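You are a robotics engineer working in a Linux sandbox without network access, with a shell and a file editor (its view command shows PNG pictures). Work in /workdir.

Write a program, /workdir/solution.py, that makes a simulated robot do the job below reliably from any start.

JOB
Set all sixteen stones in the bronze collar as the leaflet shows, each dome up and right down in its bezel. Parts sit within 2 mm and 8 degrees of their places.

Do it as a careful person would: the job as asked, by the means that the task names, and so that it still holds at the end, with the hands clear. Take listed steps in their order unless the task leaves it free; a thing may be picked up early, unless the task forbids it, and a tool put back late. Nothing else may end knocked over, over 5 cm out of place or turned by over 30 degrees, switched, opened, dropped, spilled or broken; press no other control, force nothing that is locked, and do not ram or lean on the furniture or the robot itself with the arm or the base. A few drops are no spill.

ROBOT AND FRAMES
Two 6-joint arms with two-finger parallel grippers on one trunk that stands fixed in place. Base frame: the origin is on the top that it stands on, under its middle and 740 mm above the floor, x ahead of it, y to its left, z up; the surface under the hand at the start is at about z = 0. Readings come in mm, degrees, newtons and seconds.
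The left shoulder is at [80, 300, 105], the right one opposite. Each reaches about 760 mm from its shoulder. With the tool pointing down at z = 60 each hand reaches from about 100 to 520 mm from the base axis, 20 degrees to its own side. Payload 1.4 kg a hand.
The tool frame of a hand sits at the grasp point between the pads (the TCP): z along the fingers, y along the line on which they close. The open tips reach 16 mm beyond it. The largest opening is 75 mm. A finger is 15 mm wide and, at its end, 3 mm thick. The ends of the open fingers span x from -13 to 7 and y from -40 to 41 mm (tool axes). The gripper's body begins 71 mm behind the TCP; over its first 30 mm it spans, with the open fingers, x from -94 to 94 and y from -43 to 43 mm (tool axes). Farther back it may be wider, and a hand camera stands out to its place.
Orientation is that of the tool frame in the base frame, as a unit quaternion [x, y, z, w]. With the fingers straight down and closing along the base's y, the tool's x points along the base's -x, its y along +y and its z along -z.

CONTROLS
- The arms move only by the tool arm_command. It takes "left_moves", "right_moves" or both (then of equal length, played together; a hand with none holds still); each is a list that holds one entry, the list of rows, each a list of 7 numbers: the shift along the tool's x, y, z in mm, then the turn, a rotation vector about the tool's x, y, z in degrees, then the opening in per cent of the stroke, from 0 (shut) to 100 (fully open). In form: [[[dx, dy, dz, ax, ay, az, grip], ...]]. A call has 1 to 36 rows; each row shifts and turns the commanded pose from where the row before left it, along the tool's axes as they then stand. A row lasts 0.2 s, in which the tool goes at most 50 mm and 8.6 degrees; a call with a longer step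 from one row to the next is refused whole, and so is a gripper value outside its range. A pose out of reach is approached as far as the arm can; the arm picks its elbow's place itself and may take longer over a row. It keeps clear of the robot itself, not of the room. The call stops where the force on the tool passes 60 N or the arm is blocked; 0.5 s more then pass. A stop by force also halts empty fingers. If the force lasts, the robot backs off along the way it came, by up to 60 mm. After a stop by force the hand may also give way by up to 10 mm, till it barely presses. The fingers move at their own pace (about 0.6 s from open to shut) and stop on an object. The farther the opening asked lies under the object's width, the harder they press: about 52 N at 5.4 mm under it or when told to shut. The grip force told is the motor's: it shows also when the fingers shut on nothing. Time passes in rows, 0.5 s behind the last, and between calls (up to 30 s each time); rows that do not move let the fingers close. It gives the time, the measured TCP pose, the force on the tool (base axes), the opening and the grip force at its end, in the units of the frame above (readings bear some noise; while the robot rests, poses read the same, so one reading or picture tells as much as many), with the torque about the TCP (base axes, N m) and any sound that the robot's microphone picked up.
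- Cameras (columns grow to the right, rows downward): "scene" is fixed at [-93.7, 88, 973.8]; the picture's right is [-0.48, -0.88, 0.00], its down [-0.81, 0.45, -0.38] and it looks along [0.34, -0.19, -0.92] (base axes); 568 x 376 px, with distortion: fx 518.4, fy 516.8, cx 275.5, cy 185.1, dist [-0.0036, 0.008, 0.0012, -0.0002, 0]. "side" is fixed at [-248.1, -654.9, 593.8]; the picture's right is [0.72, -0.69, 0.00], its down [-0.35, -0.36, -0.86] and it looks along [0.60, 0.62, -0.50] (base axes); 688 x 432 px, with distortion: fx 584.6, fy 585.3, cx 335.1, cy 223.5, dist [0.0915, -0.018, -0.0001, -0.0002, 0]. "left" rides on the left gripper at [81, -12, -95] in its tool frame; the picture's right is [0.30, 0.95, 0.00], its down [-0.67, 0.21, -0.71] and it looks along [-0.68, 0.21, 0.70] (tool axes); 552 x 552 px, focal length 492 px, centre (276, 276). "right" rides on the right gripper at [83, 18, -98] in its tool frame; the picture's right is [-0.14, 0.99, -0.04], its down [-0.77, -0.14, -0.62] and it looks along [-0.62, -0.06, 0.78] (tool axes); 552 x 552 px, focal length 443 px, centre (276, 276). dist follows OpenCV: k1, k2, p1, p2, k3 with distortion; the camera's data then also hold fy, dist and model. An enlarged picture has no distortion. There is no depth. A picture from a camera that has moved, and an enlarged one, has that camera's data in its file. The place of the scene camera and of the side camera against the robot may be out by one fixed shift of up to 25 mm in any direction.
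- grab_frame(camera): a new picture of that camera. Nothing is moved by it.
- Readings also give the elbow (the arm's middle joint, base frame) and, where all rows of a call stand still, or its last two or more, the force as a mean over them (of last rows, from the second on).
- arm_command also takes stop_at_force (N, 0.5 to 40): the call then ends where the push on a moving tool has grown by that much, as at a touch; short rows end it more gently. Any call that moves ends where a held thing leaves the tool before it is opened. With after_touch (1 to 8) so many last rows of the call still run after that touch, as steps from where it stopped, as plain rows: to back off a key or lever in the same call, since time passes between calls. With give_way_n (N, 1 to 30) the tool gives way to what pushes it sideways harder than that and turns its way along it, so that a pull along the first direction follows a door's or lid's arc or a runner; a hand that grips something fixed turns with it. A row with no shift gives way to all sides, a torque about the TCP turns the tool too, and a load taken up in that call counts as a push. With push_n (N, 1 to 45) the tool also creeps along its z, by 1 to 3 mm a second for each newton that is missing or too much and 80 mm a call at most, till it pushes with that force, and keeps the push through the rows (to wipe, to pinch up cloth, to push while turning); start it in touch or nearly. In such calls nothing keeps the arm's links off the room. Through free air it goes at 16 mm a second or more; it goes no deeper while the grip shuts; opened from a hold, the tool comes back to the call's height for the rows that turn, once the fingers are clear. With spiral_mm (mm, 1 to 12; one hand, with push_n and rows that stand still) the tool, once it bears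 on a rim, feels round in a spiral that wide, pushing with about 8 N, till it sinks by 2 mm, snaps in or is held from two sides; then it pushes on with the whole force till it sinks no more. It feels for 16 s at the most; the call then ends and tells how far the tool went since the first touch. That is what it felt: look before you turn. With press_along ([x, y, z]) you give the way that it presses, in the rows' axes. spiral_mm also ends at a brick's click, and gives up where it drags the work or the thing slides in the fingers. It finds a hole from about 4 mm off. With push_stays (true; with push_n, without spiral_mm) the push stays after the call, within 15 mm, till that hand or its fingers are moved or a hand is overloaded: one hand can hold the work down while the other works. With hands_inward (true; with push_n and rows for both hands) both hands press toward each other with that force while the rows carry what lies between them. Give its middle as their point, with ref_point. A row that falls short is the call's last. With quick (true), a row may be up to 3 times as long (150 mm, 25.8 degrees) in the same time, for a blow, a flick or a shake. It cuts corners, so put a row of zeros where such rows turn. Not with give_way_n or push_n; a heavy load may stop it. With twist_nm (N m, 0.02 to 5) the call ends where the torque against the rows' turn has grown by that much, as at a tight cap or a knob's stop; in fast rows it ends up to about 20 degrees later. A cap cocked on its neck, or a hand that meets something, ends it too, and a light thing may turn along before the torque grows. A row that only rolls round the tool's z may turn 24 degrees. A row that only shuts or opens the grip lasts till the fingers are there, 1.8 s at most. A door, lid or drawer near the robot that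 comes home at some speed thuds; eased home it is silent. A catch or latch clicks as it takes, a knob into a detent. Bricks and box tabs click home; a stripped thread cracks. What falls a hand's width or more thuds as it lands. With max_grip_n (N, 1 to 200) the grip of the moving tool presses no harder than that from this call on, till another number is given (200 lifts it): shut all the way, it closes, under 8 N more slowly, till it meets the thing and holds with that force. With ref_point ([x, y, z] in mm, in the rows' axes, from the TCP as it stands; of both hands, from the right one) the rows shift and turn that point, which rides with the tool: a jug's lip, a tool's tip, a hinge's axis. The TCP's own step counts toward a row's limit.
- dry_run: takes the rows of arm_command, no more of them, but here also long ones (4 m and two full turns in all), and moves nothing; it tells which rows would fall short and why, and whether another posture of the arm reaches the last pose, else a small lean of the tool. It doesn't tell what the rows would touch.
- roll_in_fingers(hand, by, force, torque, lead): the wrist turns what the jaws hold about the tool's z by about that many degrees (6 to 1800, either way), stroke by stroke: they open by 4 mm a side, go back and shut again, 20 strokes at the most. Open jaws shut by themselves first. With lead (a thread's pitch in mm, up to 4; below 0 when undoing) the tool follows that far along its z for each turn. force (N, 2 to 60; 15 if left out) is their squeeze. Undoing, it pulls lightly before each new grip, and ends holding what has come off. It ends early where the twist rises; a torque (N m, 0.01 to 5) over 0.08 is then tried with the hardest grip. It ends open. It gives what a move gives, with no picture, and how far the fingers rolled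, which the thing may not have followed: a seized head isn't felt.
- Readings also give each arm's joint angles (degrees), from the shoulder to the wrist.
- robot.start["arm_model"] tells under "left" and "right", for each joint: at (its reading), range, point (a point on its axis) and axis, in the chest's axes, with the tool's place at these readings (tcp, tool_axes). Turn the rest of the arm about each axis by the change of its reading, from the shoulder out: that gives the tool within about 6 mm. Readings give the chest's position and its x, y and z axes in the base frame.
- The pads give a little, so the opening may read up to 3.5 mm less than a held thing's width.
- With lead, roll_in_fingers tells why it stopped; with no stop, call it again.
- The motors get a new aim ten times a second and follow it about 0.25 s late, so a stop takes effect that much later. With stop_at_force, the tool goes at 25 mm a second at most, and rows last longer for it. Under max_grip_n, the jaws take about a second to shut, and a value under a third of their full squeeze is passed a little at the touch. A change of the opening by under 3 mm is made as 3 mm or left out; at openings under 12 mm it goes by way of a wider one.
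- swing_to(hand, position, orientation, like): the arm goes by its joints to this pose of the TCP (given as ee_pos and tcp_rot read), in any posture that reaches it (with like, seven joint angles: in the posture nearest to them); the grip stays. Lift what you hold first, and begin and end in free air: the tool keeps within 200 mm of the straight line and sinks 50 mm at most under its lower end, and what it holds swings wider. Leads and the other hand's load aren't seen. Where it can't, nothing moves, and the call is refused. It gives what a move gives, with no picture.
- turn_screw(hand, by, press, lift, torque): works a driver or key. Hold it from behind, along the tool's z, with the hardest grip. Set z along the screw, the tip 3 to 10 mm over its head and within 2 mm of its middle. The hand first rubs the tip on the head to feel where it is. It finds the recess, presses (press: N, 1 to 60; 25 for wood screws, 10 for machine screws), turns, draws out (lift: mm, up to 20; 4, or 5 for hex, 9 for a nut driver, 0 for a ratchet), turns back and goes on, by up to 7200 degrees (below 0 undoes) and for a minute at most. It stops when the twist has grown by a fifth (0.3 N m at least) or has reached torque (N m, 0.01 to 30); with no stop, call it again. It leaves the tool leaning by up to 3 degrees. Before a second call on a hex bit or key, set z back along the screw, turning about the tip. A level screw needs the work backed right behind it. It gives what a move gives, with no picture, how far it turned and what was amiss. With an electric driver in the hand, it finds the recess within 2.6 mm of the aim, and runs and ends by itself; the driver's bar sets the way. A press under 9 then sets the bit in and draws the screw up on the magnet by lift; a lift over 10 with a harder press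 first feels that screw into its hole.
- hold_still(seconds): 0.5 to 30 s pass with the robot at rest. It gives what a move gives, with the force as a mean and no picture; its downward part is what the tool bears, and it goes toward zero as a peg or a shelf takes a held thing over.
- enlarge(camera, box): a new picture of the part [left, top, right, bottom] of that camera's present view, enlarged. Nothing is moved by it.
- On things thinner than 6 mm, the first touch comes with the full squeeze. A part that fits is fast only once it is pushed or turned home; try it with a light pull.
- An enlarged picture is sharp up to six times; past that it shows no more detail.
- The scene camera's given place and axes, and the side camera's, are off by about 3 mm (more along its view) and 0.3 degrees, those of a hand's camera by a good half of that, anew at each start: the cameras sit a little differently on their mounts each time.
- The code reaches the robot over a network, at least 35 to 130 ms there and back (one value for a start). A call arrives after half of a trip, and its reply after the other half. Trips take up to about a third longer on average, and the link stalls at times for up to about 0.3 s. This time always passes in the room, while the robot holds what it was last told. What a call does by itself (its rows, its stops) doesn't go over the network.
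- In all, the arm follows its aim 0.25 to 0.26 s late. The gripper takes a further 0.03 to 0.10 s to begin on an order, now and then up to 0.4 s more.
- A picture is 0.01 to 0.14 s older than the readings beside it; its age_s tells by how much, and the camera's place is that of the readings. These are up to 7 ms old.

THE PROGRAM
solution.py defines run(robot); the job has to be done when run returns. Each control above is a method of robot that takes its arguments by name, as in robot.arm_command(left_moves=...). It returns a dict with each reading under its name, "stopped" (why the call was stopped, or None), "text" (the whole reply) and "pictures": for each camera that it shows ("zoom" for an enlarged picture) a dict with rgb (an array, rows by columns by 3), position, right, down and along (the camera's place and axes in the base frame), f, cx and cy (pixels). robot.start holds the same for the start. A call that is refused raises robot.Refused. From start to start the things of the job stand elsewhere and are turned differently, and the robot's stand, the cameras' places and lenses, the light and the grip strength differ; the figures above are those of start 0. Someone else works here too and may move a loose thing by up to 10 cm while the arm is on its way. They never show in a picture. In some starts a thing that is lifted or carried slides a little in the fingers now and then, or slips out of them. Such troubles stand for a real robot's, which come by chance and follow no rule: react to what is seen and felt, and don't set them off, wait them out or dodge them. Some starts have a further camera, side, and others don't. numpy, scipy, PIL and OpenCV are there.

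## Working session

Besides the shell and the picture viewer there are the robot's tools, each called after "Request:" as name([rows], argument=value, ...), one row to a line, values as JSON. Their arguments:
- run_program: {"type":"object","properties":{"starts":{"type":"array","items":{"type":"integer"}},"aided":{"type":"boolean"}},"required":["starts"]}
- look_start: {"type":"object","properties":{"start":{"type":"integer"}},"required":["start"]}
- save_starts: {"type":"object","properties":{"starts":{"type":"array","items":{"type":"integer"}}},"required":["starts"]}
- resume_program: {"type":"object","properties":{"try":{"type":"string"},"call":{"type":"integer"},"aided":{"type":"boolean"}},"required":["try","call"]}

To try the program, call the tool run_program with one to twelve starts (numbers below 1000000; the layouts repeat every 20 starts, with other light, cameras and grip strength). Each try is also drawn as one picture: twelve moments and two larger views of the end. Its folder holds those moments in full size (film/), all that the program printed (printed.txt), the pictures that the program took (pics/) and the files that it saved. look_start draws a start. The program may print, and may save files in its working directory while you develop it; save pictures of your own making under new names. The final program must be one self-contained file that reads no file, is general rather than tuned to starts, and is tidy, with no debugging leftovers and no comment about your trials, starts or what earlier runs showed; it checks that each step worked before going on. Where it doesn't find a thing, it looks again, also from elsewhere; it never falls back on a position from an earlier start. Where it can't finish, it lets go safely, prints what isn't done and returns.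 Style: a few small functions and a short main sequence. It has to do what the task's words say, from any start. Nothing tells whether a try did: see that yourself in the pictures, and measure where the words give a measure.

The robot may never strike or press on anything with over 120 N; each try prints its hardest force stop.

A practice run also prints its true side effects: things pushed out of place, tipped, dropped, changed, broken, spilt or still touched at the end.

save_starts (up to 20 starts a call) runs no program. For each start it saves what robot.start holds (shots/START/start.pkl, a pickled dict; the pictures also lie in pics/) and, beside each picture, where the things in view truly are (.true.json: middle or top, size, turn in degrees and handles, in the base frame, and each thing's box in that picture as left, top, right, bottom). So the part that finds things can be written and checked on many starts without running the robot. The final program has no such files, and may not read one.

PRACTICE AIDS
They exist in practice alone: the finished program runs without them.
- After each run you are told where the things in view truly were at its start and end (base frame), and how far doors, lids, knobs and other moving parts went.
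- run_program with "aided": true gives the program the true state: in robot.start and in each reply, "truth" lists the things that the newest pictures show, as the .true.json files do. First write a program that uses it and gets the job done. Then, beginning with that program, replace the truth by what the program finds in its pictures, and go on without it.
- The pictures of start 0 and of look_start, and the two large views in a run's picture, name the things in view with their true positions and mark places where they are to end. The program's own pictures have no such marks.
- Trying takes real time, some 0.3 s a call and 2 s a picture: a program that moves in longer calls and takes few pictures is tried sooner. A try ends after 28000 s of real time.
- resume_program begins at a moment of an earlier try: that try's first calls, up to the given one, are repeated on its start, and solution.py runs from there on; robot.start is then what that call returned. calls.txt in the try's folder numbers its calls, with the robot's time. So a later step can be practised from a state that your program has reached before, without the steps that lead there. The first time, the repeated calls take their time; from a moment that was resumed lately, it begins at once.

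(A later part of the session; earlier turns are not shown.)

Request:
run_program(starts=[300,301,302,303,304,305,306,307,308,309])

```text
start 300: the program ran to its end; ended at 1688 s after 1329 calls; force stops 0; side effects: none; picture: runs/034_start300/film.png
truly, at the start (base frame, mm): collar setting block middle [294.0, -38.0, 19.0], turned -84.0 degrees; carnelian oval middle [148.0, 177.0, 17.0], turned -125.0 degrees; amethyst oval middle [219.0, -274.0, 17.0], turned -155.0 degrees; malachite drop middle [406.0, -379.0, 8.0], turned -115.0 degrees; turquoise drop middle [258.0, -247.0, 17.0], turned -69.0 degrees; large lapis drop middle [308.0, 192.0, 17.0], turned 122.0 degrees; turquoise drop middle [325.0, -328.0, 17.0], turned -104.0 degrees; malachite drop middle [320.0, -273.0, 17.0], turned -162.0 degrees; amethyst oval middle [156.0, 278.0, 8.0], turned -154.0 degrees; carnelian oval middle [358.0, 209.0, 17.0], turned 5.0 degrees; malachite cabochon middle [397.0, -202.0, 8.0], turned 84.0 degrees; lapis square middle [149.0, 236.0, 17.0], turned 130.0 degrees; amber square middle [241.0, -310.0, 17.0], turned 94.0 degrees; howlite hexagon middle [391.0, -263.0, 17.0], turned 80.0 degrees; amber square middle [346.0, 249.0, 17.0], turned -178.0 degrees; lapis square middle [337.0, 274.0, 17.0], turned -46.0 degrees
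truly, at the end (base frame, mm): collar setting block middle [294.0, -38.0, 19.0], turned -84.0 degrees; carnelian oval middle [349.0, -144.0, 41.0], turned -1.0 degrees; amethyst oval middle [288.0, 63.0, 41.0], turned 33.0 degrees; malachite drop middle [274.0, -115.0, 41.0], turned -42.0 degrees; turquoise drop middle [250.0, -82.0, 41.0], turned -64.0 degrees; large lapis drop middle [238.0, -43.0, 41.0], turned -84.0 degrees; turquoise drop middle [241.0, -3.0, 41.0], turned -105.0 degrees; malachite drop middle [258.0, 34.0, 41.0], turned -126.0 degrees; amethyst oval middle [309.0, -136.0, 41.0], turned 159.0 degrees; carnelian oval middle [326.0, 77.0, 41.0], turned 11.0 degrees; malachite cabochon middle [346.0, -103.0, 41.0], turned -169.0 degrees; lapis square middle [314.0, -94.0, 41.0], turned 150.0 degrees; amber square middle [282.0, -6.0, 41.0], turned -111.0 degrees; howlite hexagon middle [278.0, -40.0, 41.0], turned -144.0 degrees; amber square middle [289.0, -71.0, 41.0], turned 123.0 degrees; lapis square middle [302.0, 21.0, 41.0], turned -48.0 degrees
All sixteen stones are set.

start 301: the program ran to its end; ended at 1894 s after 1523 calls; force stops 0; side effects: none; picture: runs/034_start301/film.png
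truly, at the start (base frame, mm): collar setting block middle [284.0, -57.0, 16.0], turned 8.0 degrees; carnelian oval middle [389.0, 222.0, 14.0], turned 129.0 degrees; amethyst oval middle [306.0, -364.0, 10.0], turned -18.0 degrees; malachite drop middle [228.0, -325.0, 14.0], turned -59.0 degrees; turquoise drop middle [378.0, 181.0, 14.0], turned -19.0 degrees; large lapis drop middle [421.0, 278.0, 14.0], turned -88.0 degrees; turquoise drop middle [225.0, 301.0, 5.0], turned -7.0 degrees; malachite drop middle [405.0, -217.0, 10.0], turned 8.0 degrees; amethyst oval middle [357.0, -348.0, 14.0], turned -31.0 degrees; carnelian oval middle [301.0, -332.0, 14.0], turned 44.0 degrees; malachite cabochon middle [388.0, 264.0, 14.0], turned -107.0 degrees; lapis square middle [340.0, 174.0, 14.0], turned 44.0 degrees; amber square middle [268.0, -257.0, 14.0], turned 104.0 degrees; howlite hexagon middle [393.0, -309.0, 14.0], turned 175.0 degrees; amber square middle [238.0, 184.0, 14.0], turned -128.0 degrees; lapis square middle [326.0, -271.0, 14.0], turned 159.0 degrees
truly, at the end (base frame, mm): collar setting block middle [284.0, -57.0, 16.0], turned 8.0 degrees; carnelian oval middle [378.0, -5.0, 36.0], turned 92.0 degrees; amethyst oval middle [373.0, -41.0, 36.0], turned 71.0 degrees; malachite drop middle [220.0, -91.0, 36.0], turned -35.0 degrees; turquoise drop middle [255.0, -106.0, 36.0], turned -14.0 degrees; large lapis drop middle [291.0, -107.0, 36.0], turned 8.0 degrees; turquoise drop middle [327.0, -96.0, 36.0], turned 29.0 degrees; malachite drop middle [355.0, -73.0, 36.0], turned 50.0 degrees; amethyst oval middle [194.0, -65.0, 36.0], turned -54.0 degrees; carnelian oval middle [179.0, -31.0, 36.0], turned 104.0 degrees; malachite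 cabochon middle [342.0, -9.0, 36.0], turned 49.0 degrees; lapis square middle [335.0, -38.0, 36.0], turned -118.0 degrees; amber square middle [256.0, -68.0, 36.0], turned -109.0 degrees; howlite hexagon middle [286.0, -71.0, 36.0], turned -172.0 degrees; amber square middle [315.0, -60.0, 36.0], turned -55.0 degrees; lapis square middle [231.0, -52.0, 36.0], turned 134.0 degrees
lapis large drop: the stone does not go into its bezel
carnelian oval: the stone no longer lies as it did
All sixteen stones are set.

start 302: the program ran to its end; ended at 1872 s after 1485 calls; force stops 0; side effects: none; picture: runs/034_start302/film.png
truly, at the start (base frame, mm): collar setting block middle [306.0, -99.0, 14.0], turned -91.0 degrees; carnelian oval middle [364.0, 153.0, 13.0], turned 78.0 degrees; amethyst oval middle [288.0, -397.0, 13.0], turned 89.0 degrees; malachite drop middle [352.0, -386.0, 13.0], turned 157.0 degrees; turquoise drop middle [336.0, -321.0, 13.0], turned -74.0 degrees; large lapis drop middle [439.0, 231.0, 4.0], turned 133.0 degrees; turquoise drop middle [227.0, -380.0, 13.0], turned 115.0 degrees; malachite drop middle [373.0, 100.0, 13.0], turned 41.0 degrees; amethyst oval middle [217.0, -315.0, 13.0], turned 98.0 degrees; carnelian oval middle [189.0, 94.0, 4.0], turned 23.0 degrees; malachite cabochon middle [446.0, -390.0, 4.0], turned 45.0 degrees; lapis square middle [256.0, 221.0, 13.0], turned -126.0 degrees; amber square middle [320.0, 132.0, 13.0], turned -133.0 degrees; howlite hexagon middle [294.0, -358.0, 13.0], turned -127.0 degrees; amber square middle [277.0, -306.0, 13.0], turned -28.0 degrees; lapis square middle [191.0, 138.0, 4.0], turned 172.0 degrees
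truly, at the end (base frame, mm): collar setting block middle [306.0, -99.0, 14.0], turned -91.0 degrees; carnelian oval middle [349.0, 4.0, 35.0], turned 4.0 degrees; amethyst oval middle [312.0, -5.0, 35.0], turned 27.0 degrees; malachite drop middle [281.0, -28.0, 35.0], turned -133.0 degrees; turquoise drop middle [261.0, -61.0, 35.0], turned -113.0 degrees; large lapis drop middle [253.0, -98.0, 35.0], turned -91.0 degrees; turquoise drop middle [260.0, -136.0, 35.0], turned -70.0 degrees; malachite drop middle [279.0, -169.0, 35.0], turned -49.0 degrees; amethyst oval middle [309.0, -193.0, 35.0], turned 153.0 degrees; carnelian oval middle [346.0, -204.0, 35.0], turned -6.0 degrees; malachite cabochon middle [348.0, -33.0, 35.0], turned 1.0 degrees; lapis square middle [318.0, -153.0, 35.0], turned 54.0 degrees; amber square middle [298.0, -130.0, 35.0], turned -154.0 degrees; howlite hexagon middle [291.0, -99.0, 35.0], turned -31.0 degrees; amber square middle [299.0, -69.0, 35.0], turned -28.0 degrees; lapis square middle [320.0, -45.0, 35.0], turned -145.0 degrees
All sixteen stones are set.

start 303: the program ran to its end; ended at 1708 s after 1343 calls; force stops 0; side effects: none; picture: runs/034_start303/film.png
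truly, at the start (base frame, mm): collar setting block middle [323.0, -13.0, 11.0], turned -87.0 degrees; carnelian oval middle [450.0, -259.0, 8.0], turned -73.0 degrees; amethyst oval middle [413.0, -338.0, 0.0], turned 46.0 degrees; malachite drop middle [271.0, 205.0, 8.0], turned 14.0 degrees; turquoise drop middle [305.0, -312.0, 8.0], turned 178.0 degrees; large lapis drop middle [348.0, 312.0, 0.0], turned 79.0 degrees; turquoise drop middle [313.0, -262.0, 8.0], turned 175.0 degrees; malachite drop middle [254.0, -208.0, 8.0], turned -14.0 degrees; amethyst oval middle [427.0, 262.0, 8.0], turned 147.0 degrees; carnelian oval middle [195.0, 163.0, 0.0], turned 173.0 degrees; malachite cabochon middle [359.0, -218.0, 8.0], turned -72.0 degrees; lapis square middle [461.0, -335.0, 0.0], turned -130.0 degrees; amber square middle [282.0, 318.0, 1.0], turned -2.0 degrees; howlite hexagon middle [360.0, -350.0, 1.0], turned 22.0 degrees; amber square middle [359.0, 186.0, 8.0], turned 5.0 degrees; lapis square middle [237.0, 176.0, 8.0], turned 90.0 degrees
truly, at the end (base frame, mm): collar setting block middle [323.0, -13.0, 11.0], turned -87.0 degrees; carnelian oval middle [371.0, -121.0, 33.0], turned -3.0 degrees; amethyst oval middle [332.0, -112.0, 33.0], turned 156.0 degrees; malachite drop middle [298.0, -89.0, 33.0], turned -45.0 degrees; turquoise drop middle [273.0, 24.0, 33.0], turned -108.0 degrees; large lapis drop middle [266.0, -16.0, 33.0], turned -87.0 degrees; turquoise drop middle [276.0, -55.0, 33.0], turned -68.0 degrees; malachite drop middle [291.0, 60.0, 33.0], turned -130.0 degrees; amethyst oval middle [323.0, 86.0, 33.0], turned 29.0 degrees; carnelian oval middle [361.0, 100.0, 33.0], turned -171.0 degrees; malachite cabochon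 middle [370.0, -81.0, 33.0], turned -37.0 degrees; lapis square middle [339.0, -69.0, 33.0], turned -33.0 degrees; amber square middle [316.0, -46.0, 33.0], turned 29.0 degrees; howlite hexagon middle [307.0, -14.0, 33.0], turned -147.0 degrees; amber square middle [313.0, 19.0, 33.0], turned -24.0 degrees; lapis square middle [333.0, 45.0, 33.0], turned 129.0 degrees
lapis large drop: the fingers did not get round the stone
lapis large drop: the fingers did not get round the stone
All sixteen stones are set.

start 304: the program ran to its end; ended at 1733 s after 1330 calls; force stops 0; side effects: none; picture: runs/034_start304/film.png
truly, at the start (base frame, mm): collar setting block middle [299.0, 58.0, 8.0], turned -178.0 degrees; amethyst oval middle [390.0, -179.0, 7.0], turned -49.0 degrees; carnelian oval middle [385.0, -100.0, 7.0], turned -124.0 degrees; malachite drop middle [332.0, -159.0, 7.0], turned 125.0 degrees; turquoise drop middle [481.0, -227.0, -2.0], turned 160.0 degrees; large lapis drop middle [379.0, 382.0, 7.0], turned -16.0 degrees; turquoise drop middle [228.0, 344.0, -2.0], turned 48.0 degrees; malachite drop middle [286.0, -146.0, 7.0], turned -55.0 degrees; carnelian oval middle [406.0, 318.0, 7.0], turned -119.0 degrees; amethyst oval middle [451.0, 413.0, -2.0], turned -98.0 degrees; malachite cabochon middle [323.0, -237.0, -2.0], turned -54.0 degrees; lapis square middle [274.0, 385.0, 7.0], turned 54.0 degrees; amber square middle [241.0, 293.0, 7.0], turned 151.0 degrees; howlite hexagon middle [422.0, -151.0, 7.0], turned 61.0 degrees; amber square middle [450.0, -134.0, 7.0], turned 154.0 degrees; lapis square middle [343.0, 355.0, 7.0], turned -110.0 degrees
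truly, at the end (base frame, mm): collar setting block middle [299.0, 58.0, 8.0], turned -178.0 degrees; amethyst oval middle [203.0, 17.0, 27.0], turned -93.0 degrees; carnelian oval middle [212.0, 51.0, 27.0], turned 66.0 degrees; malachite drop middle [233.0, 81.0, 27.0], turned -136.0 degrees; turquoise drop middle [263.0, 100.0, 27.0], turned -157.0 degrees; large lapis drop middle [297.0, 108.0, 27.0], turned -178.0 degrees; turquoise drop middle [332.0, 102.0, 27.0], turned 161.0 degrees; malachite drop middle [363.0, 85.0, 27.0], turned 138.0 degrees; carnelian oval middle [386.0, 57.0, 27.0], turned -63.0 degrees; amethyst oval middle [397.0, 23.0, 27.0], turned 98.0 degrees; malachite cabochon middle [361.0, 22.0, 27.0], turned -32.0 degrees; lapis square middle [349.0, 49.0, 27.0], turned -52.0 degrees; amber square middle [327.0, 67.0, 27.0], turned 155.0 degrees; howlite hexagon middle [298.0, 72.0, 27.0], turned -58.0 degrees; amber square middle [270.0, 65.0, 27.0], turned -151.0 degrees; lapis square middle [249.0, 45.0, 27.0], turned 146.0 degrees
malachite cabochon: a move ended early: stopped in row 1 (left hand): the held thing left the tool; the commanded pose is now the measured one
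amethyst oval: the stone no longer lies as it did
All sixteen stones are set.

start 305: the program ran to its end; ended at 1753 s after 1310 calls; force stops 0; side effects: none; picture: runs/034_start305/film.png
truly, at the start (base frame, mm): collar setting block middle [318.0, -28.0, 16.0], turned -86.0 degrees; carnelian oval middle [306.0, -336.0, 15.0], turned 57.0 degrees; amethyst oval middle [358.0, -342.0, 15.0], turned -19.0 degrees; malachite drop middle [210.0, -317.0, 15.0], turned -161.0 degrees; turquoise drop middle [432.0, 265.0, 15.0], turned -168.0 degrees; large lapis drop middle [399.0, 170.0, 15.0], turned 47.0 degrees; turquoise drop middle [400.0, 232.0, 15.0], turned -84.0 degrees; malachite drop middle [213.0, -232.0, 15.0], turned 122.0 degrees; amethyst oval middle [367.0, -260.0, 15.0], turned -71.0 degrees; carnelian oval middle [197.0, 208.0, 6.0], turned -19.0 degrees; malachite cabochon middle [257.0, 247.0, 15.0], turned -124.0 degrees; lapis square middle [258.0, -284.0, 15.0], turned 127.0 degrees; amber square middle [326.0, 176.0, 15.0], turned 11.0 degrees; howlite hexagon middle [416.0, -309.0, 15.0], turned 101.0 degrees; amber square middle [296.0, 198.0, 15.0], turned 178.0 degrees; lapis square middle [330.0, -311.0, 15.0], turned 105.0 degrees
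truly, at the end (base frame, mm): collar setting block middle [318.0, -28.0, 16.0], turned -86.0 degrees; carnelian oval middle [364.0, -126.0, 36.0], turned 178.0 degrees; amethyst oval middle [328.0, -117.0, 36.0], turned 156.0 degrees; malachite drop middle [298.0, -97.0, 36.0], turned -44.0 degrees; turquoise drop middle [276.0, -67.0, 36.0], turned -65.0 degrees; large lapis drop middle [268.0, -31.0, 36.0], turned -87.0 degrees; turquoise drop middle [272.0, 5.0, 36.0], turned -108.0 degrees; malachite drop middle [289.0, 38.0, 36.0], turned -128.0 degrees; amethyst oval middle [316.0, 62.0, 36.0], turned -149.0 degrees; carnelian oval middle [351.0, 74.0, 36.0], turned 9.0 degrees; malachite cabochon middle [354.0, 38.0, 36.0], turned 175.0 degrees; lapis square middle [334.0, -79.0, 36.0], turned -123.0 degrees; amber square middle [309.0, 1.0, 36.0], turned -114.0 degrees; howlite hexagon middle [304.0, -29.0, 36.0], turned -147.0 degrees; amber square middle [312.0, -57.0, 36.0], turned 31.0 degrees; lapis square middle [327.0, 24.0, 36.0], turned 39.0 degrees
All sixteen stones are set.

start 306: the program ran to its end; ended at 1468 s after 1206 calls; force stops 0; side effects: none; picture: runs/034_start306/film.png
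truly, at the start (base frame, mm): collar setting block middle [287.0, -12.0, 13.0], turned 171.0 degrees; carnelian oval middle [339.0, -240.0, 10.0], turned 11.0 degrees; amethyst oval middle [412.0, 215.0, 10.0], turned 96.0 degrees; malachite drop middle [400.0, -259.0, 10.0], turned -28.0 degrees; turquoise drop middle [287.0, -181.0, 1.0], turned -165.0 degrees; large lapis drop middle [223.0, 325.0, 1.0], turned 0.0 degrees; turquoise drop middle [198.0, 169.0, 1.0], turned -49.0 degrees; malachite drop middle [234.0, -243.0, 10.0], turned -27.0 degrees; amethyst oval middle [440.0, 326.0, 1.0], turned 29.0 degrees; carnelian oval middle [220.0, -288.0, 10.0], turned -30.0 degrees; malachite cabochon middle [355.0, -295.0, 10.0], turned 47.0 degrees; lapis square middle [439.0, -185.0, 1.0], turned 1.0 degrees; amber square middle [228.0, 185.0, 10.0], turned 133.0 degrees; howlite hexagon middle [450.0, -229.0, 1.0], turned 44.0 degrees; amber square middle [312.0, 168.0, 1.0], turned -9.0 degrees; lapis square middle [402.0, 260.0, 10.0], turned -40.0 degrees
truly, at the end (base frame, mm): collar setting block middle [287.0, -12.0, 13.0], turned 171.0 degrees; carnelian oval middle [171.0, -37.0, 35.0], turned 75.0 degrees; amethyst oval middle [385.0, -32.0, 35.0], turned -72.0 degrees; malachite drop middle [366.0, 3.0, 35.0], turned 129.0 degrees; turquoise drop middle [256.0, 43.0, 35.0], turned -168.0 degrees; large lapis drop middle [297.0, 44.0, 35.0], turned 171.0 degrees; turquoise drop middle [334.0, 30.0, 35.0], turned 149.0 degrees; malachite drop middle [218.0, 28.0, 35.0], turned -147.0 degrees; amethyst oval middle [188.0, 0.0, 35.0], turned 54.0 degrees; carnelian oval middle [390.0, -73.0, 35.0], turned -93.0 degrees; malachite cabochon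 middle [349.0, -67.0, 35.0], turned 16.0 degrees; lapis square middle [229.0, -16.0, 35.0], turned -45.0 degrees; howlite hexagon middle [290.0, 4.0, 35.0], turned 111.0 degrees; amber square middle [320.0, -8.0, 35.0], turned 54.0 degrees; lapis square middle [342.0, -34.0, 35.0], turned -154.0 degrees; malachite cabochon middle [211.0, -44.0, 35.0], turned -78.0 degrees
All sixteen stones are set.

start 307: the program ran to its end; ended at 1675 s after 1324 calls; force stops 0; side effects: none; picture: runs/034_start307/film.png
truly, at the start (base frame, mm): collar setting block middle [317.0, -124.0, 14.0], turned -97.0 degrees; carnelian oval middle [327.0, -445.0, 5.0], turned -74.0 degrees; amethyst oval middle [281.0, -316.0, 14.0], turned 75.0 degrees; malachite drop middle [361.0, -419.0, 14.0], turned 143.0 degrees; turquoise drop middle [207.0, -350.0, 14.0], turned 160.0 degrees; large lapis drop middle [329.0, 170.0, 14.0], turned -2.0 degrees; turquoise drop middle [290.0, 184.0, 14.0], turned 57.0 degrees; malachite drop middle [391.0, 130.0, 14.0], turned -48.0 degrees; amethyst oval middle [332.0, -342.0, 14.0], turned 130.0 degrees; carnelian oval middle [388.0, 61.0, 5.0], turned 61.0 degrees; malachite cabochon middle [362.0, -351.0, 14.0], turned -7.0 degrees; lapis square middle [457.0, -404.0, 4.0], turned 2.0 degrees; amber square middle [219.0, 211.0, 5.0], turned 26.0 degrees; howlite hexagon middle [406.0, -329.0, 14.0], turned -30.0 degrees; amber square middle [449.0, 187.0, 5.0], turned -179.0 degrees; lapis square middle [343.0, 125.0, 14.0], turned 149.0 degrees
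truly, at the end (base frame, mm): collar setting block middle [317.0, -124.0, 14.0], turned -97.0 degrees; carnelian oval middle [342.0, -225.0, 34.0], turned 167.0 degrees; amethyst oval middle [332.0, -39.0, 34.0], turned -160.0 degrees; malachite drop middle [302.0, -56.0, 34.0], turned -140.0 degrees; turquoise drop middle [279.0, -84.0, 34.0], turned -118.0 degrees; large lapis drop middle [269.0, -118.0, 34.0], turned -97.0 degrees; turquoise drop middle [270.0, -153.0, 34.0], turned -76.0 degrees; malachite drop middle [285.0, -185.0, 34.0], turned -55.0 degrees; amethyst oval middle [310.0, -210.0, 34.0], turned 146.0 degrees; carnelian oval middle [367.0, -33.0, 34.0], turned -1.0 degrees; malachite cabochon middle [363.0, -68.0, 34.0], turned 87.0 degrees; lapis square middle [322.0, -175.0, 34.0], turned -43.0 degrees; amber square middle [313.0, -95.0, 34.0], turned 56.0 degrees; howlite hexagon middle [304.0, -122.0, 34.0], turned -97.0 degrees; amber square middle [307.0, -150.0, 34.0], turned 110.0 degrees; lapis square middle [335.0, -75.0, 34.0], turned 29.0 degrees
All sixteen stones are set.

start 308: the program ran to its end; ended at 1729 s after 1314 calls; force stops 0; side effects: none; picture: runs/034_start308/film.png
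truly, at the start (base frame, mm): collar setting block middle [296.0, -102.0, 17.0], turned -90.0 degrees; amethyst oval middle [343.0, -368.0, 15.0], turned -12.0 degrees; carnelian oval middle [205.0, -357.0, 15.0], turned -174.0 degrees; malachite drop middle [234.0, -383.0, 15.0], turned 83.0 degrees; turquoise drop middle [188.0, 132.0, 15.0], turned -95.0 degrees; large lapis drop middle [308.0, 201.0, 15.0], turned -99.0 degrees; turquoise drop middle [165.0, 211.0, 5.0], turned -100.0 degrees; malachite drop middle [284.0, -412.0, 15.0], turned -75.0 degrees; carnelian oval middle [395.0, -376.0, 15.0], turned -91.0 degrees; amethyst oval middle [391.0, 216.0, 15.0], turned -86.0 degrees; malachite cabochon middle [253.0, 109.0, 15.0], turned 3.0 degrees; lapis square middle [313.0, -334.0, 15.0], turned 173.0 degrees; amber square middle [270.0, 138.0, 15.0], turned -136.0 degrees; howlite hexagon middle [337.0, -404.0, 15.0], turned -64.0 degrees; amber square middle [320.0, 79.0, 7.0], turned 7.0 degrees; lapis square middle [272.0, -375.0, 15.0], turned -169.0 degrees
truly, at the end (base frame, mm): collar setting block middle [296.0, -102.0, 17.0], turned -90.0 degrees; amethyst oval middle [340.0, -214.0, 39.0], turned -4.0 degrees; carnelian oval middle [301.0, -202.0, 39.0], turned -26.0 degrees; malachite drop middle [268.0, -178.0, 39.0], turned -49.0 degrees; turquoise drop middle [246.0, -62.0, 39.0], turned -112.0 degrees; large lapis drop middle [239.0, -102.0, 39.0], turned -90.0 degrees; turquoise drop middle [246.0, -143.0, 39.0], turned -68.0 degrees; malachite drop middle [268.0, -28.0, 39.0], turned -132.0 degrees; carnelian oval middle [300.0, -2.0, 39.0], turned 27.0 degrees; amethyst oval middle [339.0, 10.0, 39.0], turned -174.0 degrees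; malachite cabochon middle [340.0, -31.0, 39.0], turned -100.0 degrees; lapis square middle [310.0, -160.0, 39.0], turned 144.0 degrees; amber square middle [287.0, -70.0, 39.0], turned 154.0 degrees; howlite hexagon middle [280.0, -103.0, 39.0], turned 30.0 degrees; amber square middle [288.0, -135.0, 39.0], turned 27.0 degrees; lapis square middle [309.0, -44.0, 39.0], turned -54.0 degrees
All sixteen stones are set.

start 309: the program ran to its end; ended at 1968 s after 1546 calls; force stops 0; side effects: none; picture: runs/034_start309/film.png
truly, at the start (base frame, mm): collar setting block middle [298.0, -95.0, 13.0], turned -96.0 degrees; carnelian oval middle [177.0, -346.0, 11.0], turned 141.0 degrees; amethyst oval middle [257.0, -298.0, 3.0], turned -132.0 degrees; malachite drop middle [312.0, -423.0, 11.0], turned -155.0 degrees; turquoise drop middle [310.0, -338.0, 11.0], turned -31.0 degrees; large lapis drop middle [363.0, 196.0, 10.0], turned -174.0 degrees; turquoise drop middle [295.0, 147.0, 11.0], turned -34.0 degrees; malachite drop middle [170.0, -414.0, 11.0], turned -145.0 degrees; amethyst oval middle [333.0, 70.0, 11.0], turned 106.0 degrees; carnelian oval middle [367.0, 143.0, 11.0], turned 142.0 degrees; malachite cabochon middle [250.0, -383.0, 11.0], turned -174.0 degrees; lapis square middle [413.0, -396.0, 3.0], turned 134.0 degrees; amber square middle [320.0, 207.0, 3.0], turned -129.0 degrees; howlite hexagon middle [369.0, -431.0, 11.0], turned -42.0 degrees; amber square middle [217.0, 194.0, 3.0], turned 125.0 degrees; lapis square middle [422.0, 219.0, 3.0], turned 41.0 degrees
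truly, at the end (base frame, mm): collar setting block middle [298.0, -95.0, 13.0], turned -96.0 degrees; carnelian oval middle [346.0, -3.0, 32.0], turned 180.0 degrees; amethyst oval middle [292.0, -182.0, 32.0], turned -33.0 degrees; malachite drop middle [281.0, -27.0, 32.0], turned -139.0 degrees; turquoise drop middle [259.0, -56.0, 32.0], turned -118.0 degrees; large lapis drop middle [249.0, -90.0, 32.0], turned -96.0 degrees; turquoise drop middle [251.0, -125.0, 32.0], turned -76.0 degrees; malachite drop middle [267.0, -157.0, 32.0], turned -54.0 degrees; amethyst oval middle [312.0, -9.0, 32.0], turned 21.0 degrees; carnelian oval middle [325.0, -195.0, 32.0], turned -12.0 degrees; malachite cabochon middle [343.0, -39.0, 32.0], turned -173.0 degrees; lapis square middle [315.0, -46.0, 32.0], turned -151.0 degrees; amber square middle [288.0, -122.0, 32.0], turned 111.0 degrees; howlite hexagon middle [284.0, -93.0, 32.0], turned 83.0 degrees; amber square middle [294.0, -67.0, 32.0], turned -33.0 degrees; lapis square middle [304.0, -146.0, 32.0], turned 138.0 degrees
lapis large drop: the stone no longer lies as it did
All sixteen stones are set.
```

```bash
cd /workdir && ls runs/034_start300 runs/034_start300/film; ls runs/034_start300/pics | tail -8; ls runs/034_start300/pics | wc -l; cat dev/pics.py; for s in 300 301 302 303 304 305 306 307 308 309; do echo == $s; grep -ciE "thud|sound|heard" runs/034_start$s/calls.txt; done; tail -5 runs/034_start304/calls.txt | cut -c1-300
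```

```text
runs/034_start300:
calls.txt
film
film.png
pics
printed.txt
solution.py

runs/034_start300/film:
00_0s.png
01_48s.png
02_96s.png
03_157s.png
04_247s.png
05_396s.png
06_623s.png
07_813s.png
08_1005s.png
09_1173s.png
10_1443s.png
11_1688s.png
983_zoom.json
983_zoom.png
991_zoom.json
991_zoom.png
995_zoom.json
995_zoom.png
996_zoom.json
996_zoom.png
646
from ld import *
run,size=sys.argv[1],int(sys.argv[2])
F=sorted(glob.glob('/workdir/runs/%s/pics/*zoom.png'%run),key=lambda p:int(p.split('/')[-1][:-9]))
C=[l.split() for l in open('/workdir/runs/%s/calls.txt'%run) if 'enlarge' in l][-len(F):]
a,b=int(sys.argv[3]),int(sys.argv[4]);ims=[]
for f,c in zip(F,C):
    if a<=int(c[0])<=b:
        im=cv2.resize(cv2.imread(f),(size,size),interpolation=cv2.INTER_AREA);cv2.putText(im,c[0],(3,12),0,.42,(0,255,255),1);ims.append(im)
print(len(ims));mont(ims,min(len(ims),1600//size),'out/show.jpg')
== 300
0
== 301
0
== 302
0
== 303
0
== 304
0
== 305
0
== 306
0
== 307
0
== 308
0
== 309
0
1326 1728.7 s hold_still
1327 1728.8 s enlarge
1328 1728.9 s enlarge
1329 1729.0 s dry_run
1330 1733.2 s arm_command
```

View /workdir/runs/034_start304/film.png

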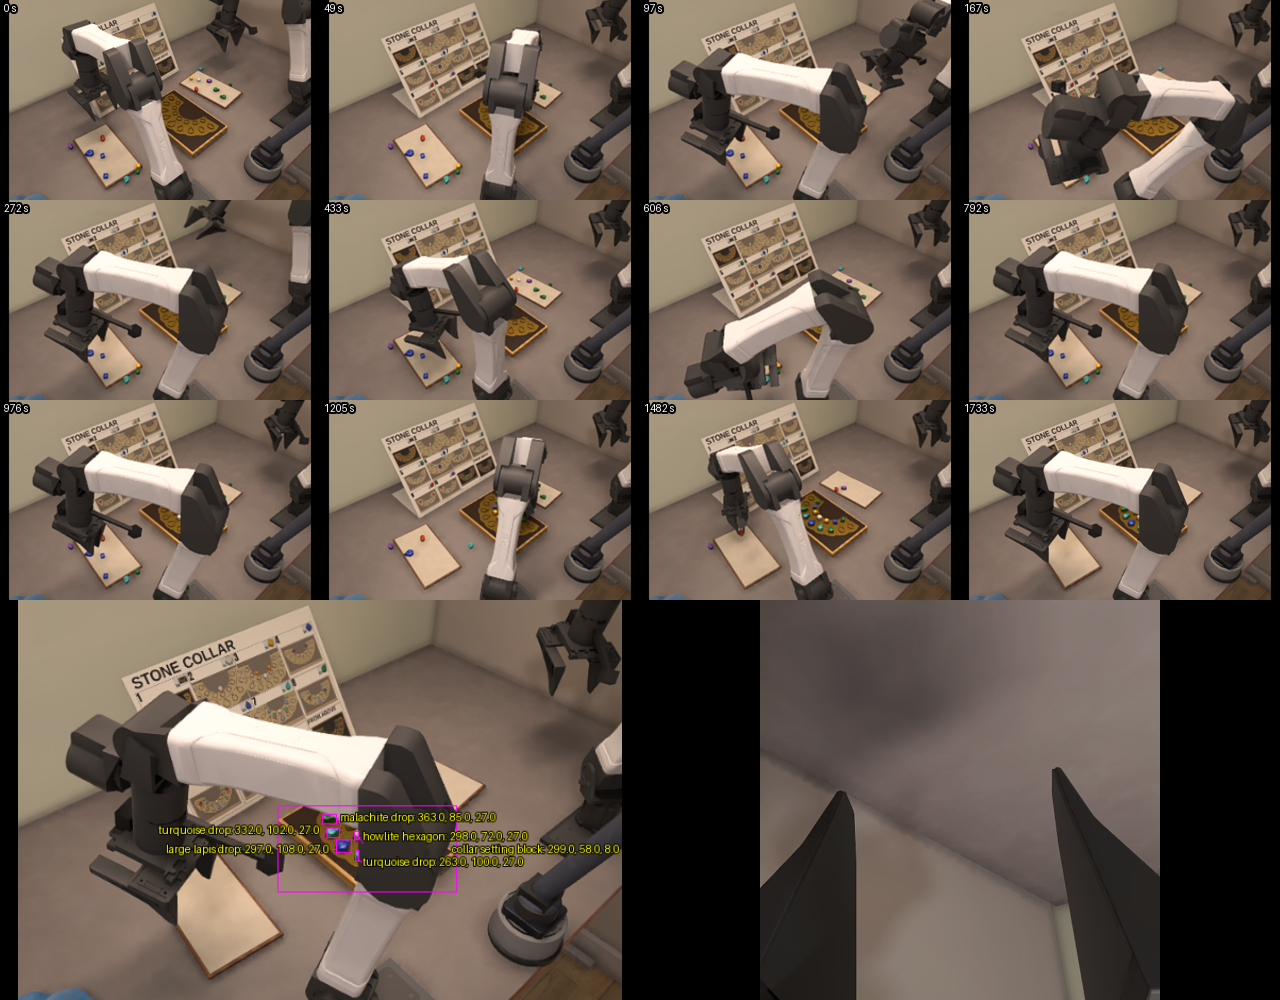

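```bash
cd /workdir && cat > dev/final.py <<'EOF'
"""Montage of the last full pass of close-ups (16 stones) of each run."""
import sys, glob, cv2, numpy as np
size = int(sys.argv[1]); which = int(sys.argv[2]); rows = []
for run in sys.argv[3:]:
    F = sorted(glob.glob('/workdir/runs/%s/pics/*zoom.png' % run), key=lambda p: int(p.split('/')[-1][:-9]))
    C = [int(l.split()[0]) for l in open('/workdir/runs/%s/calls.txt' % run) if 'enlarge' in l][-len(F):]
    groups = [[0]]
    for i in range(1, len(C)):
        (groups[-1].append(i) if C[i] == C[i-1] + 1 else groups.append([i]))
    big = [g for g in groups if len(g) >= 16]
    print(run, [(C[g[0]], len(g)) for g in big], 'extra views after:', len(C) - 1 - big[-1][-1])
    g = big[which][-16:]
    ims = []
    for i in g:
        im = cv2.imread(F[i]); h = im.shape[0]; m = int(h * 0.14)
        ims.append(cv2.resize(im[m:h-m, m:h-m], (size, size), interpolation=cv2.INTER_AREA))
    cv2.putText(ims[0], run[-3:], (3, 14), 0, .5, (0, 255, 255), 1)
    rows += [np.hstack(ims[:8]), np.hstack(ims[8:])]
cv2.imwrite('/workdir/out/final.jpg', np.vstack(rows), [1, 92])
EOF
python dev/final.py 170 -1 034_start300 034_start301 034_start302 034_start303
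```

```text
034_start300 [(1271, 17), (1294, 17)] extra views after: 6
034_start301 [(1467, 17), (1490, 17)] extra views after: 6
034_start302 [(1413, 17), (1435, 17)] extra views after: 12
034_start303 [(1302, 17), (1325, 17)] extra views after: 0
```

View /workdir/out/final.jpg

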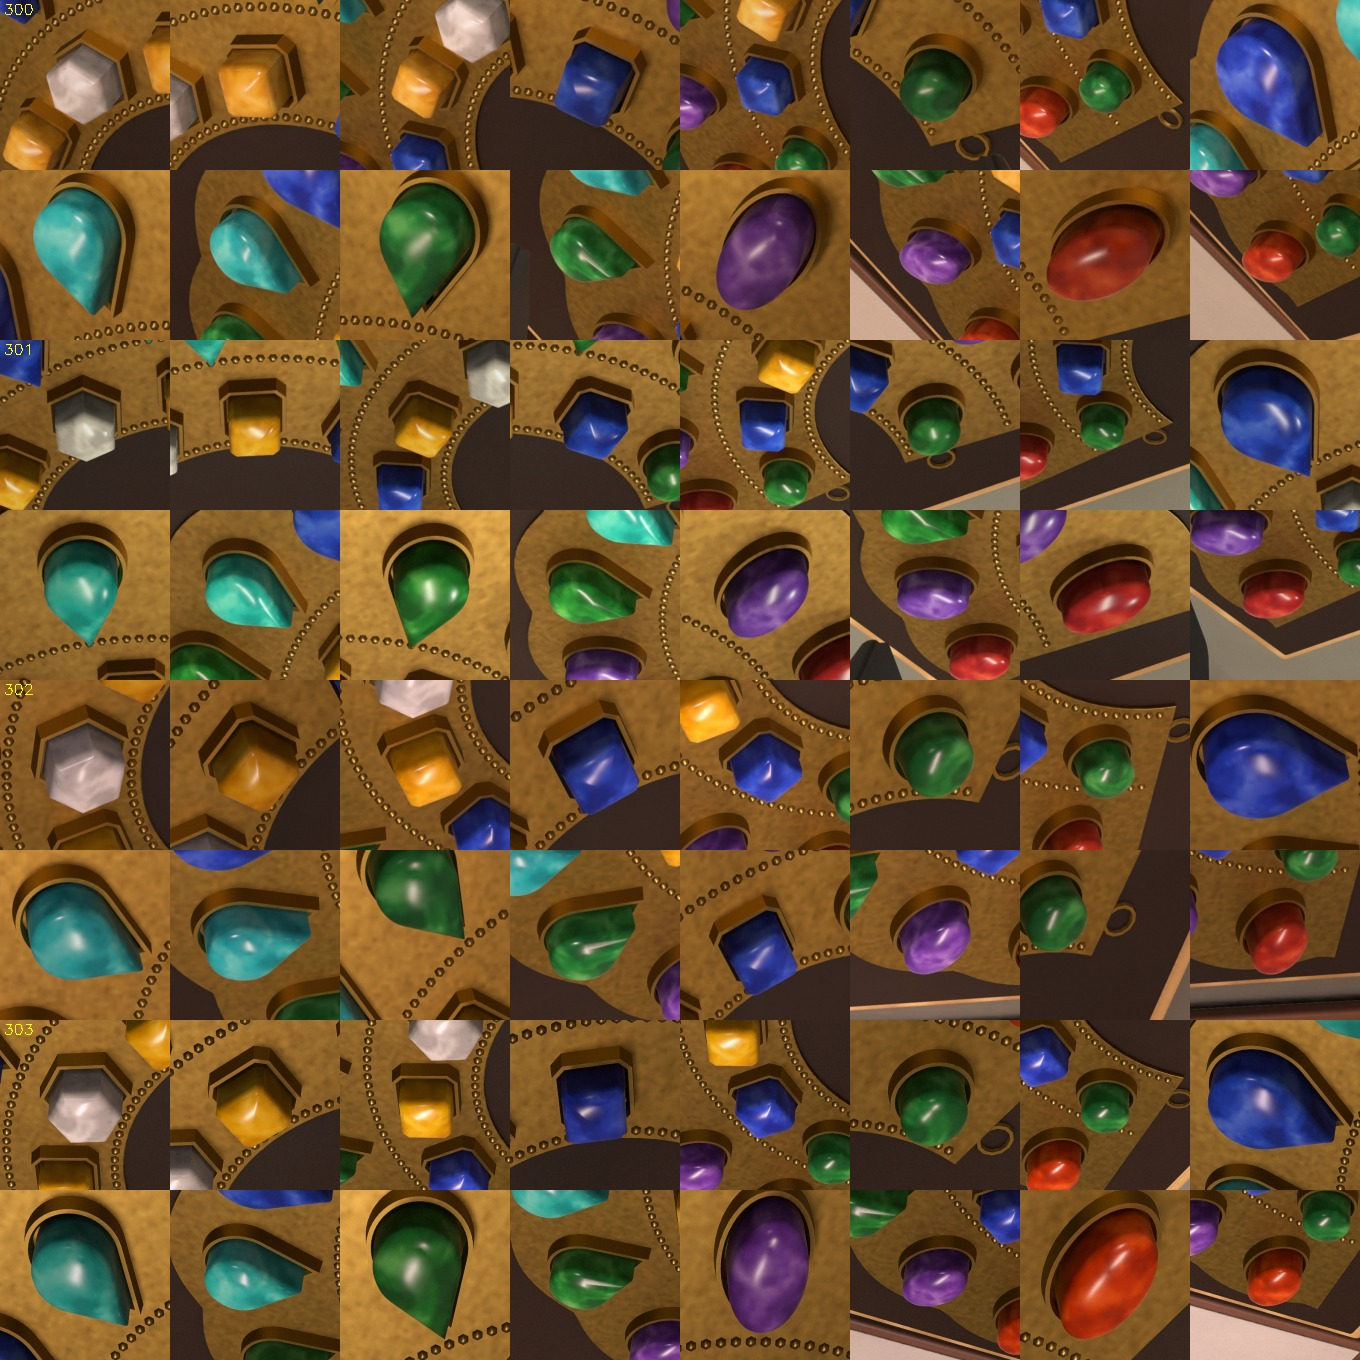

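```bash
cd /workdir && python dev/final.py 170 -1 034_start304 034_start305 034_start306 && cp out/final.jpg out/finalA.jpg && python dev/final.py 170 -1 034_start307 034_start308 034_start309 && cp out/final.jpg out/finalB.jpg; python dev/pics.py 034_start302 260 1452 1490
```

```text
034_start304 [(1274, 17), (1297, 17)] extra views after: 6
034_start305 [(1269, 17), (1292, 17)] extra views after: 0
034_start306 [(1165, 17), (1188, 17)] extra views after: 0
034_start307 [(1283, 17), (1306, 17)] extra views after: 0
034_start308 [(1256, 17), (1279, 17)] extra views after: 6
034_start309 [(1474, 17), (1496, 17)] extra views after: 12
12
```

View /workdir/out/finalA.jpg

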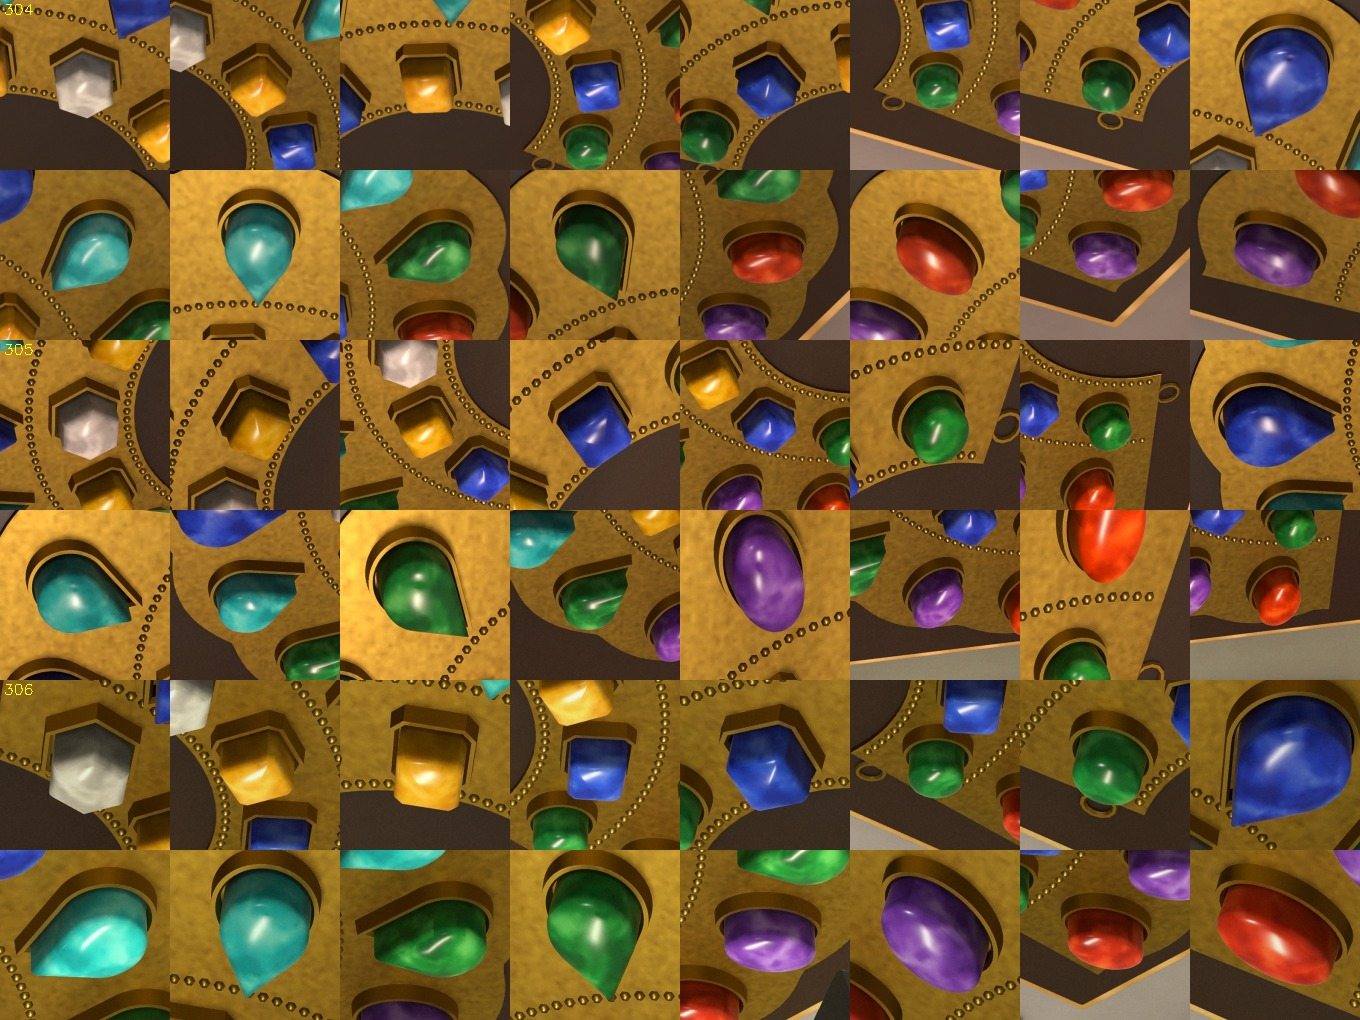

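View /workdir/out/finalB.jpg

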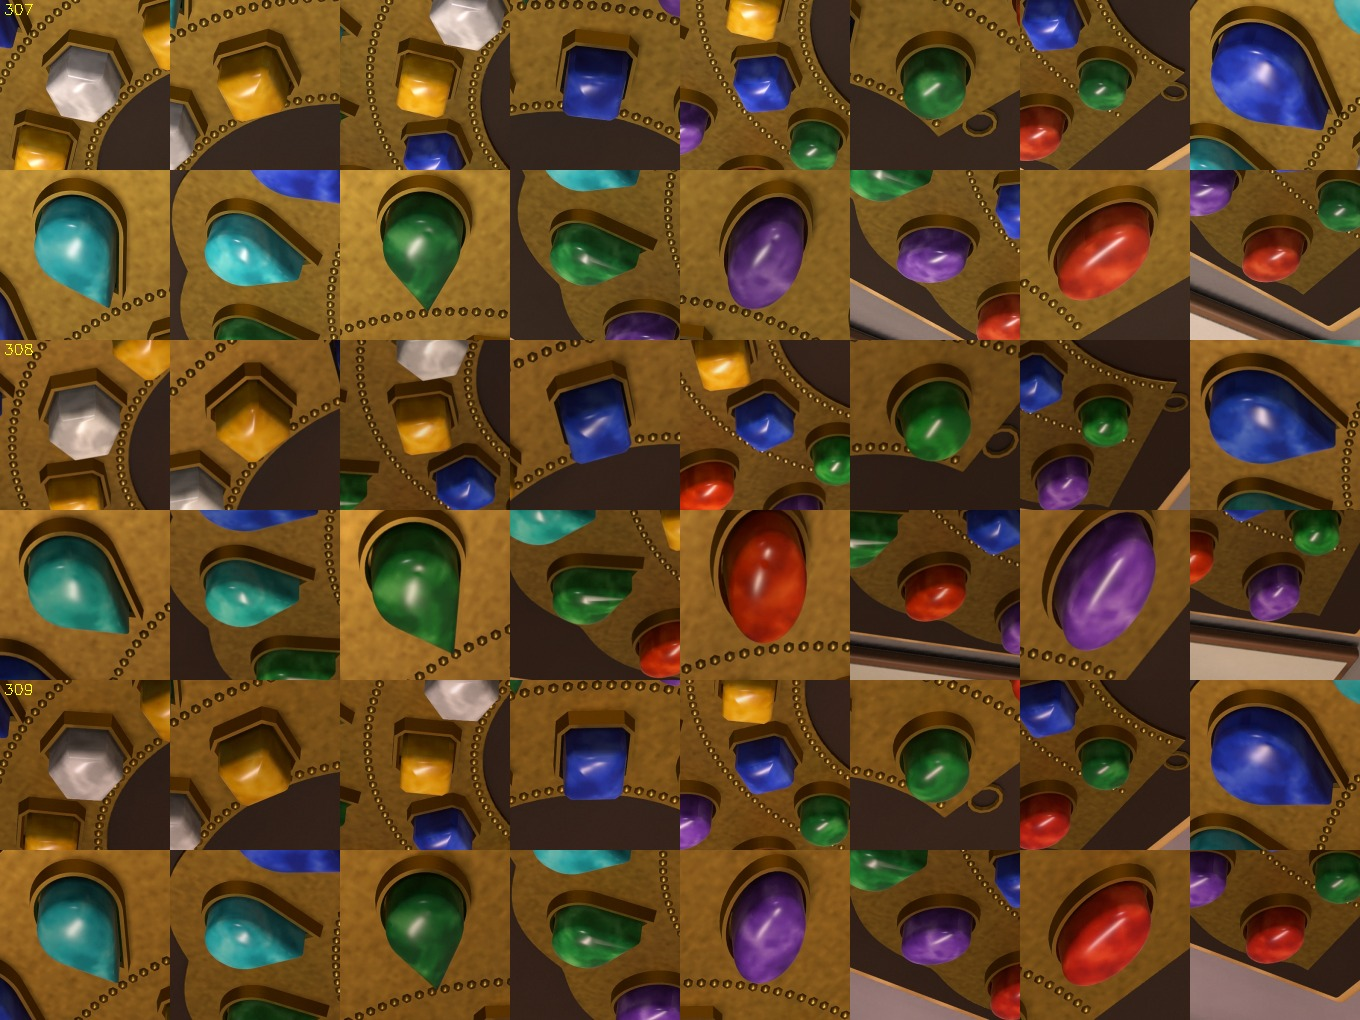

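View /workdir/out/show.jpg

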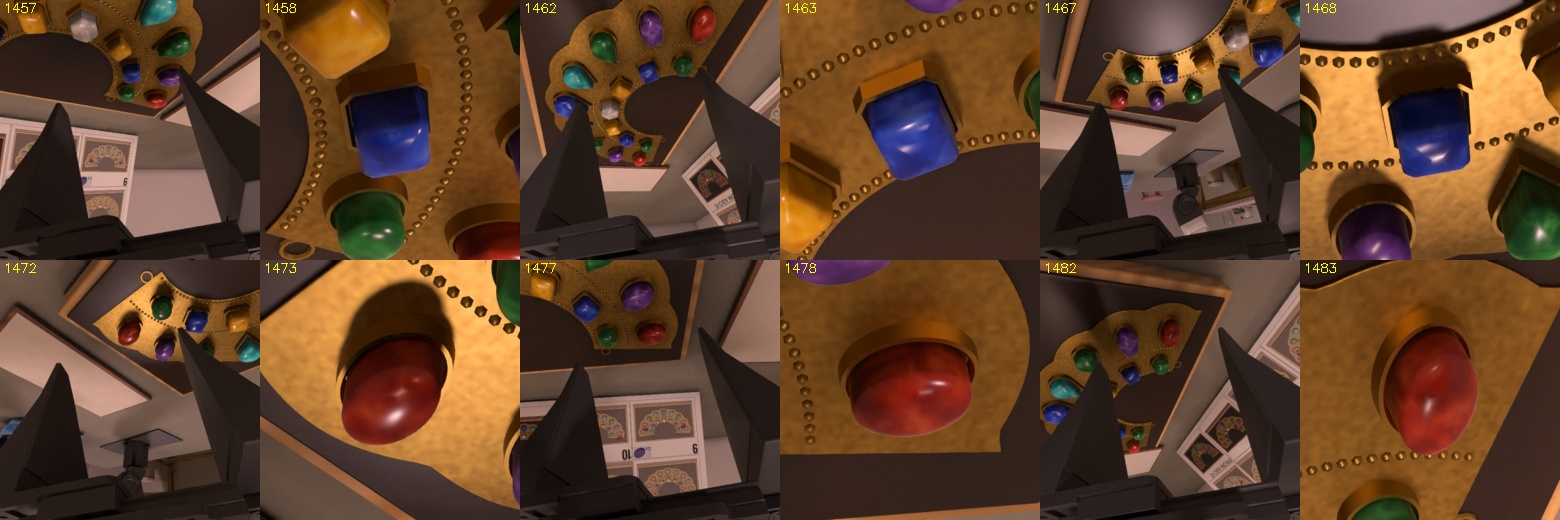

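```bash
cd /workdir; cat dev/seg.sh; cat dev/sum.sh; sh dev/seg.sh 033_start203 775 860 | cut -c1-220 | head -120
```

```text
awk -v a=$2 -v b=$3 '$1>=a && $1<=b' runs/$1/log.txt | grep -v -E "tool-goal|collar [0-9]|PRINT|width|${5:-zzz}" | cut -c1-150 | tr -s ' ' | head -${4:-30}
# summary of a run's logs
for d in runs/$1*; do echo "#### $d"; grep -E '!!| cal |stock|end mem' $d/log.txt | cut -c1-150 | awk '{k=$0; sub(/^ *[0-9]+ +[0-9]+ +[0-9]+ +/,"",k); c[k]++; if(c[k]<3) print}' | tr -s ' ' | head -${2:-25}; done
 778 1092 87 seated malac-cabo 0.66 fl 0.24 seen 0.66 [ 0.1 0.2 0.2 -0.1 0.1 -0. ]
 778 1092 87 == advance 7 lapis-larg
 778 1092 87 pick left lapis-larg (351.3 304.2 3.9 t1 h77) slant 0 w 36 cost 36/31
 785 1103 87 spot lying 0.82 seen 1.00 [ 0.6 0.1 33.8] d [ 0.9 -1.4 0.1] [-0. -0. 0.]
 791 1109 87 !! TROUBLE pick the fingers did not get round the stone
 791 1109 87 recover
 798 1118 88 collar stays
 798 1118 88 == advance 7 lapis-larg
 798 1118 88 find_again lapis [351.26 304.17 3.94]
 810 1136 91 inspect lapis OK 3 larg (351.8 304.3 3.6 t1 h77) h9.1 d2 0.78 lead 0.47
 810 1136 92 pick left lapis-larg (351.8 304.3 3.6 t1 h77) slant 0 w 36 cost 38/31
 815 1146 92 spot lying 0.95 seen 1.00 [ 2.4 -2.6 33. ] d [ 0.2 0.4 -0.3] [-0. -0. 0.]
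 820 1152 92 !! TROUBLE pick the fingers did not get round the stone
 820 1152 92 recover
 827 1162 92 collar stays
 827 1162 92 == advance 7 lapis-larg
 827 1162 92 find_again lapis [351.8 304.3 3.6]
 839 1180 96 inspect lapis OK 3 larg (352.5 304.1 3.4 t1 h77) h8.9 d2 0.78 lead 0.42
 839 1180 96 pick left lapis-larg (352.5 304.1 3.4 t1 h77) slant 15 w 24 cost 40/33
 844 1187 96 spot lying 0.91 seen 1.00 [ 9.9 0.1 35.2] d [ 0.3 0.6 -0.1] [ 0. -0. 0.]
 851 1195 96 spot held 0.87 seen 0.68 [ 4.8 -2.3 15.3] d [-0.6 -0. -0.2] [ 0. 0. -0.]
 851 1195 96 put_down
 856 1201 96 let_go (351.1 189.7 11.4 t0 h99) off [0.2, 0.0, 1.8]
 859 1205 96 at [350. 190. 11.49]
 859 1205 96 == advance 7 lapis-larg
 859 1205 96 find_again lapis [350. 190. 11.49]
```

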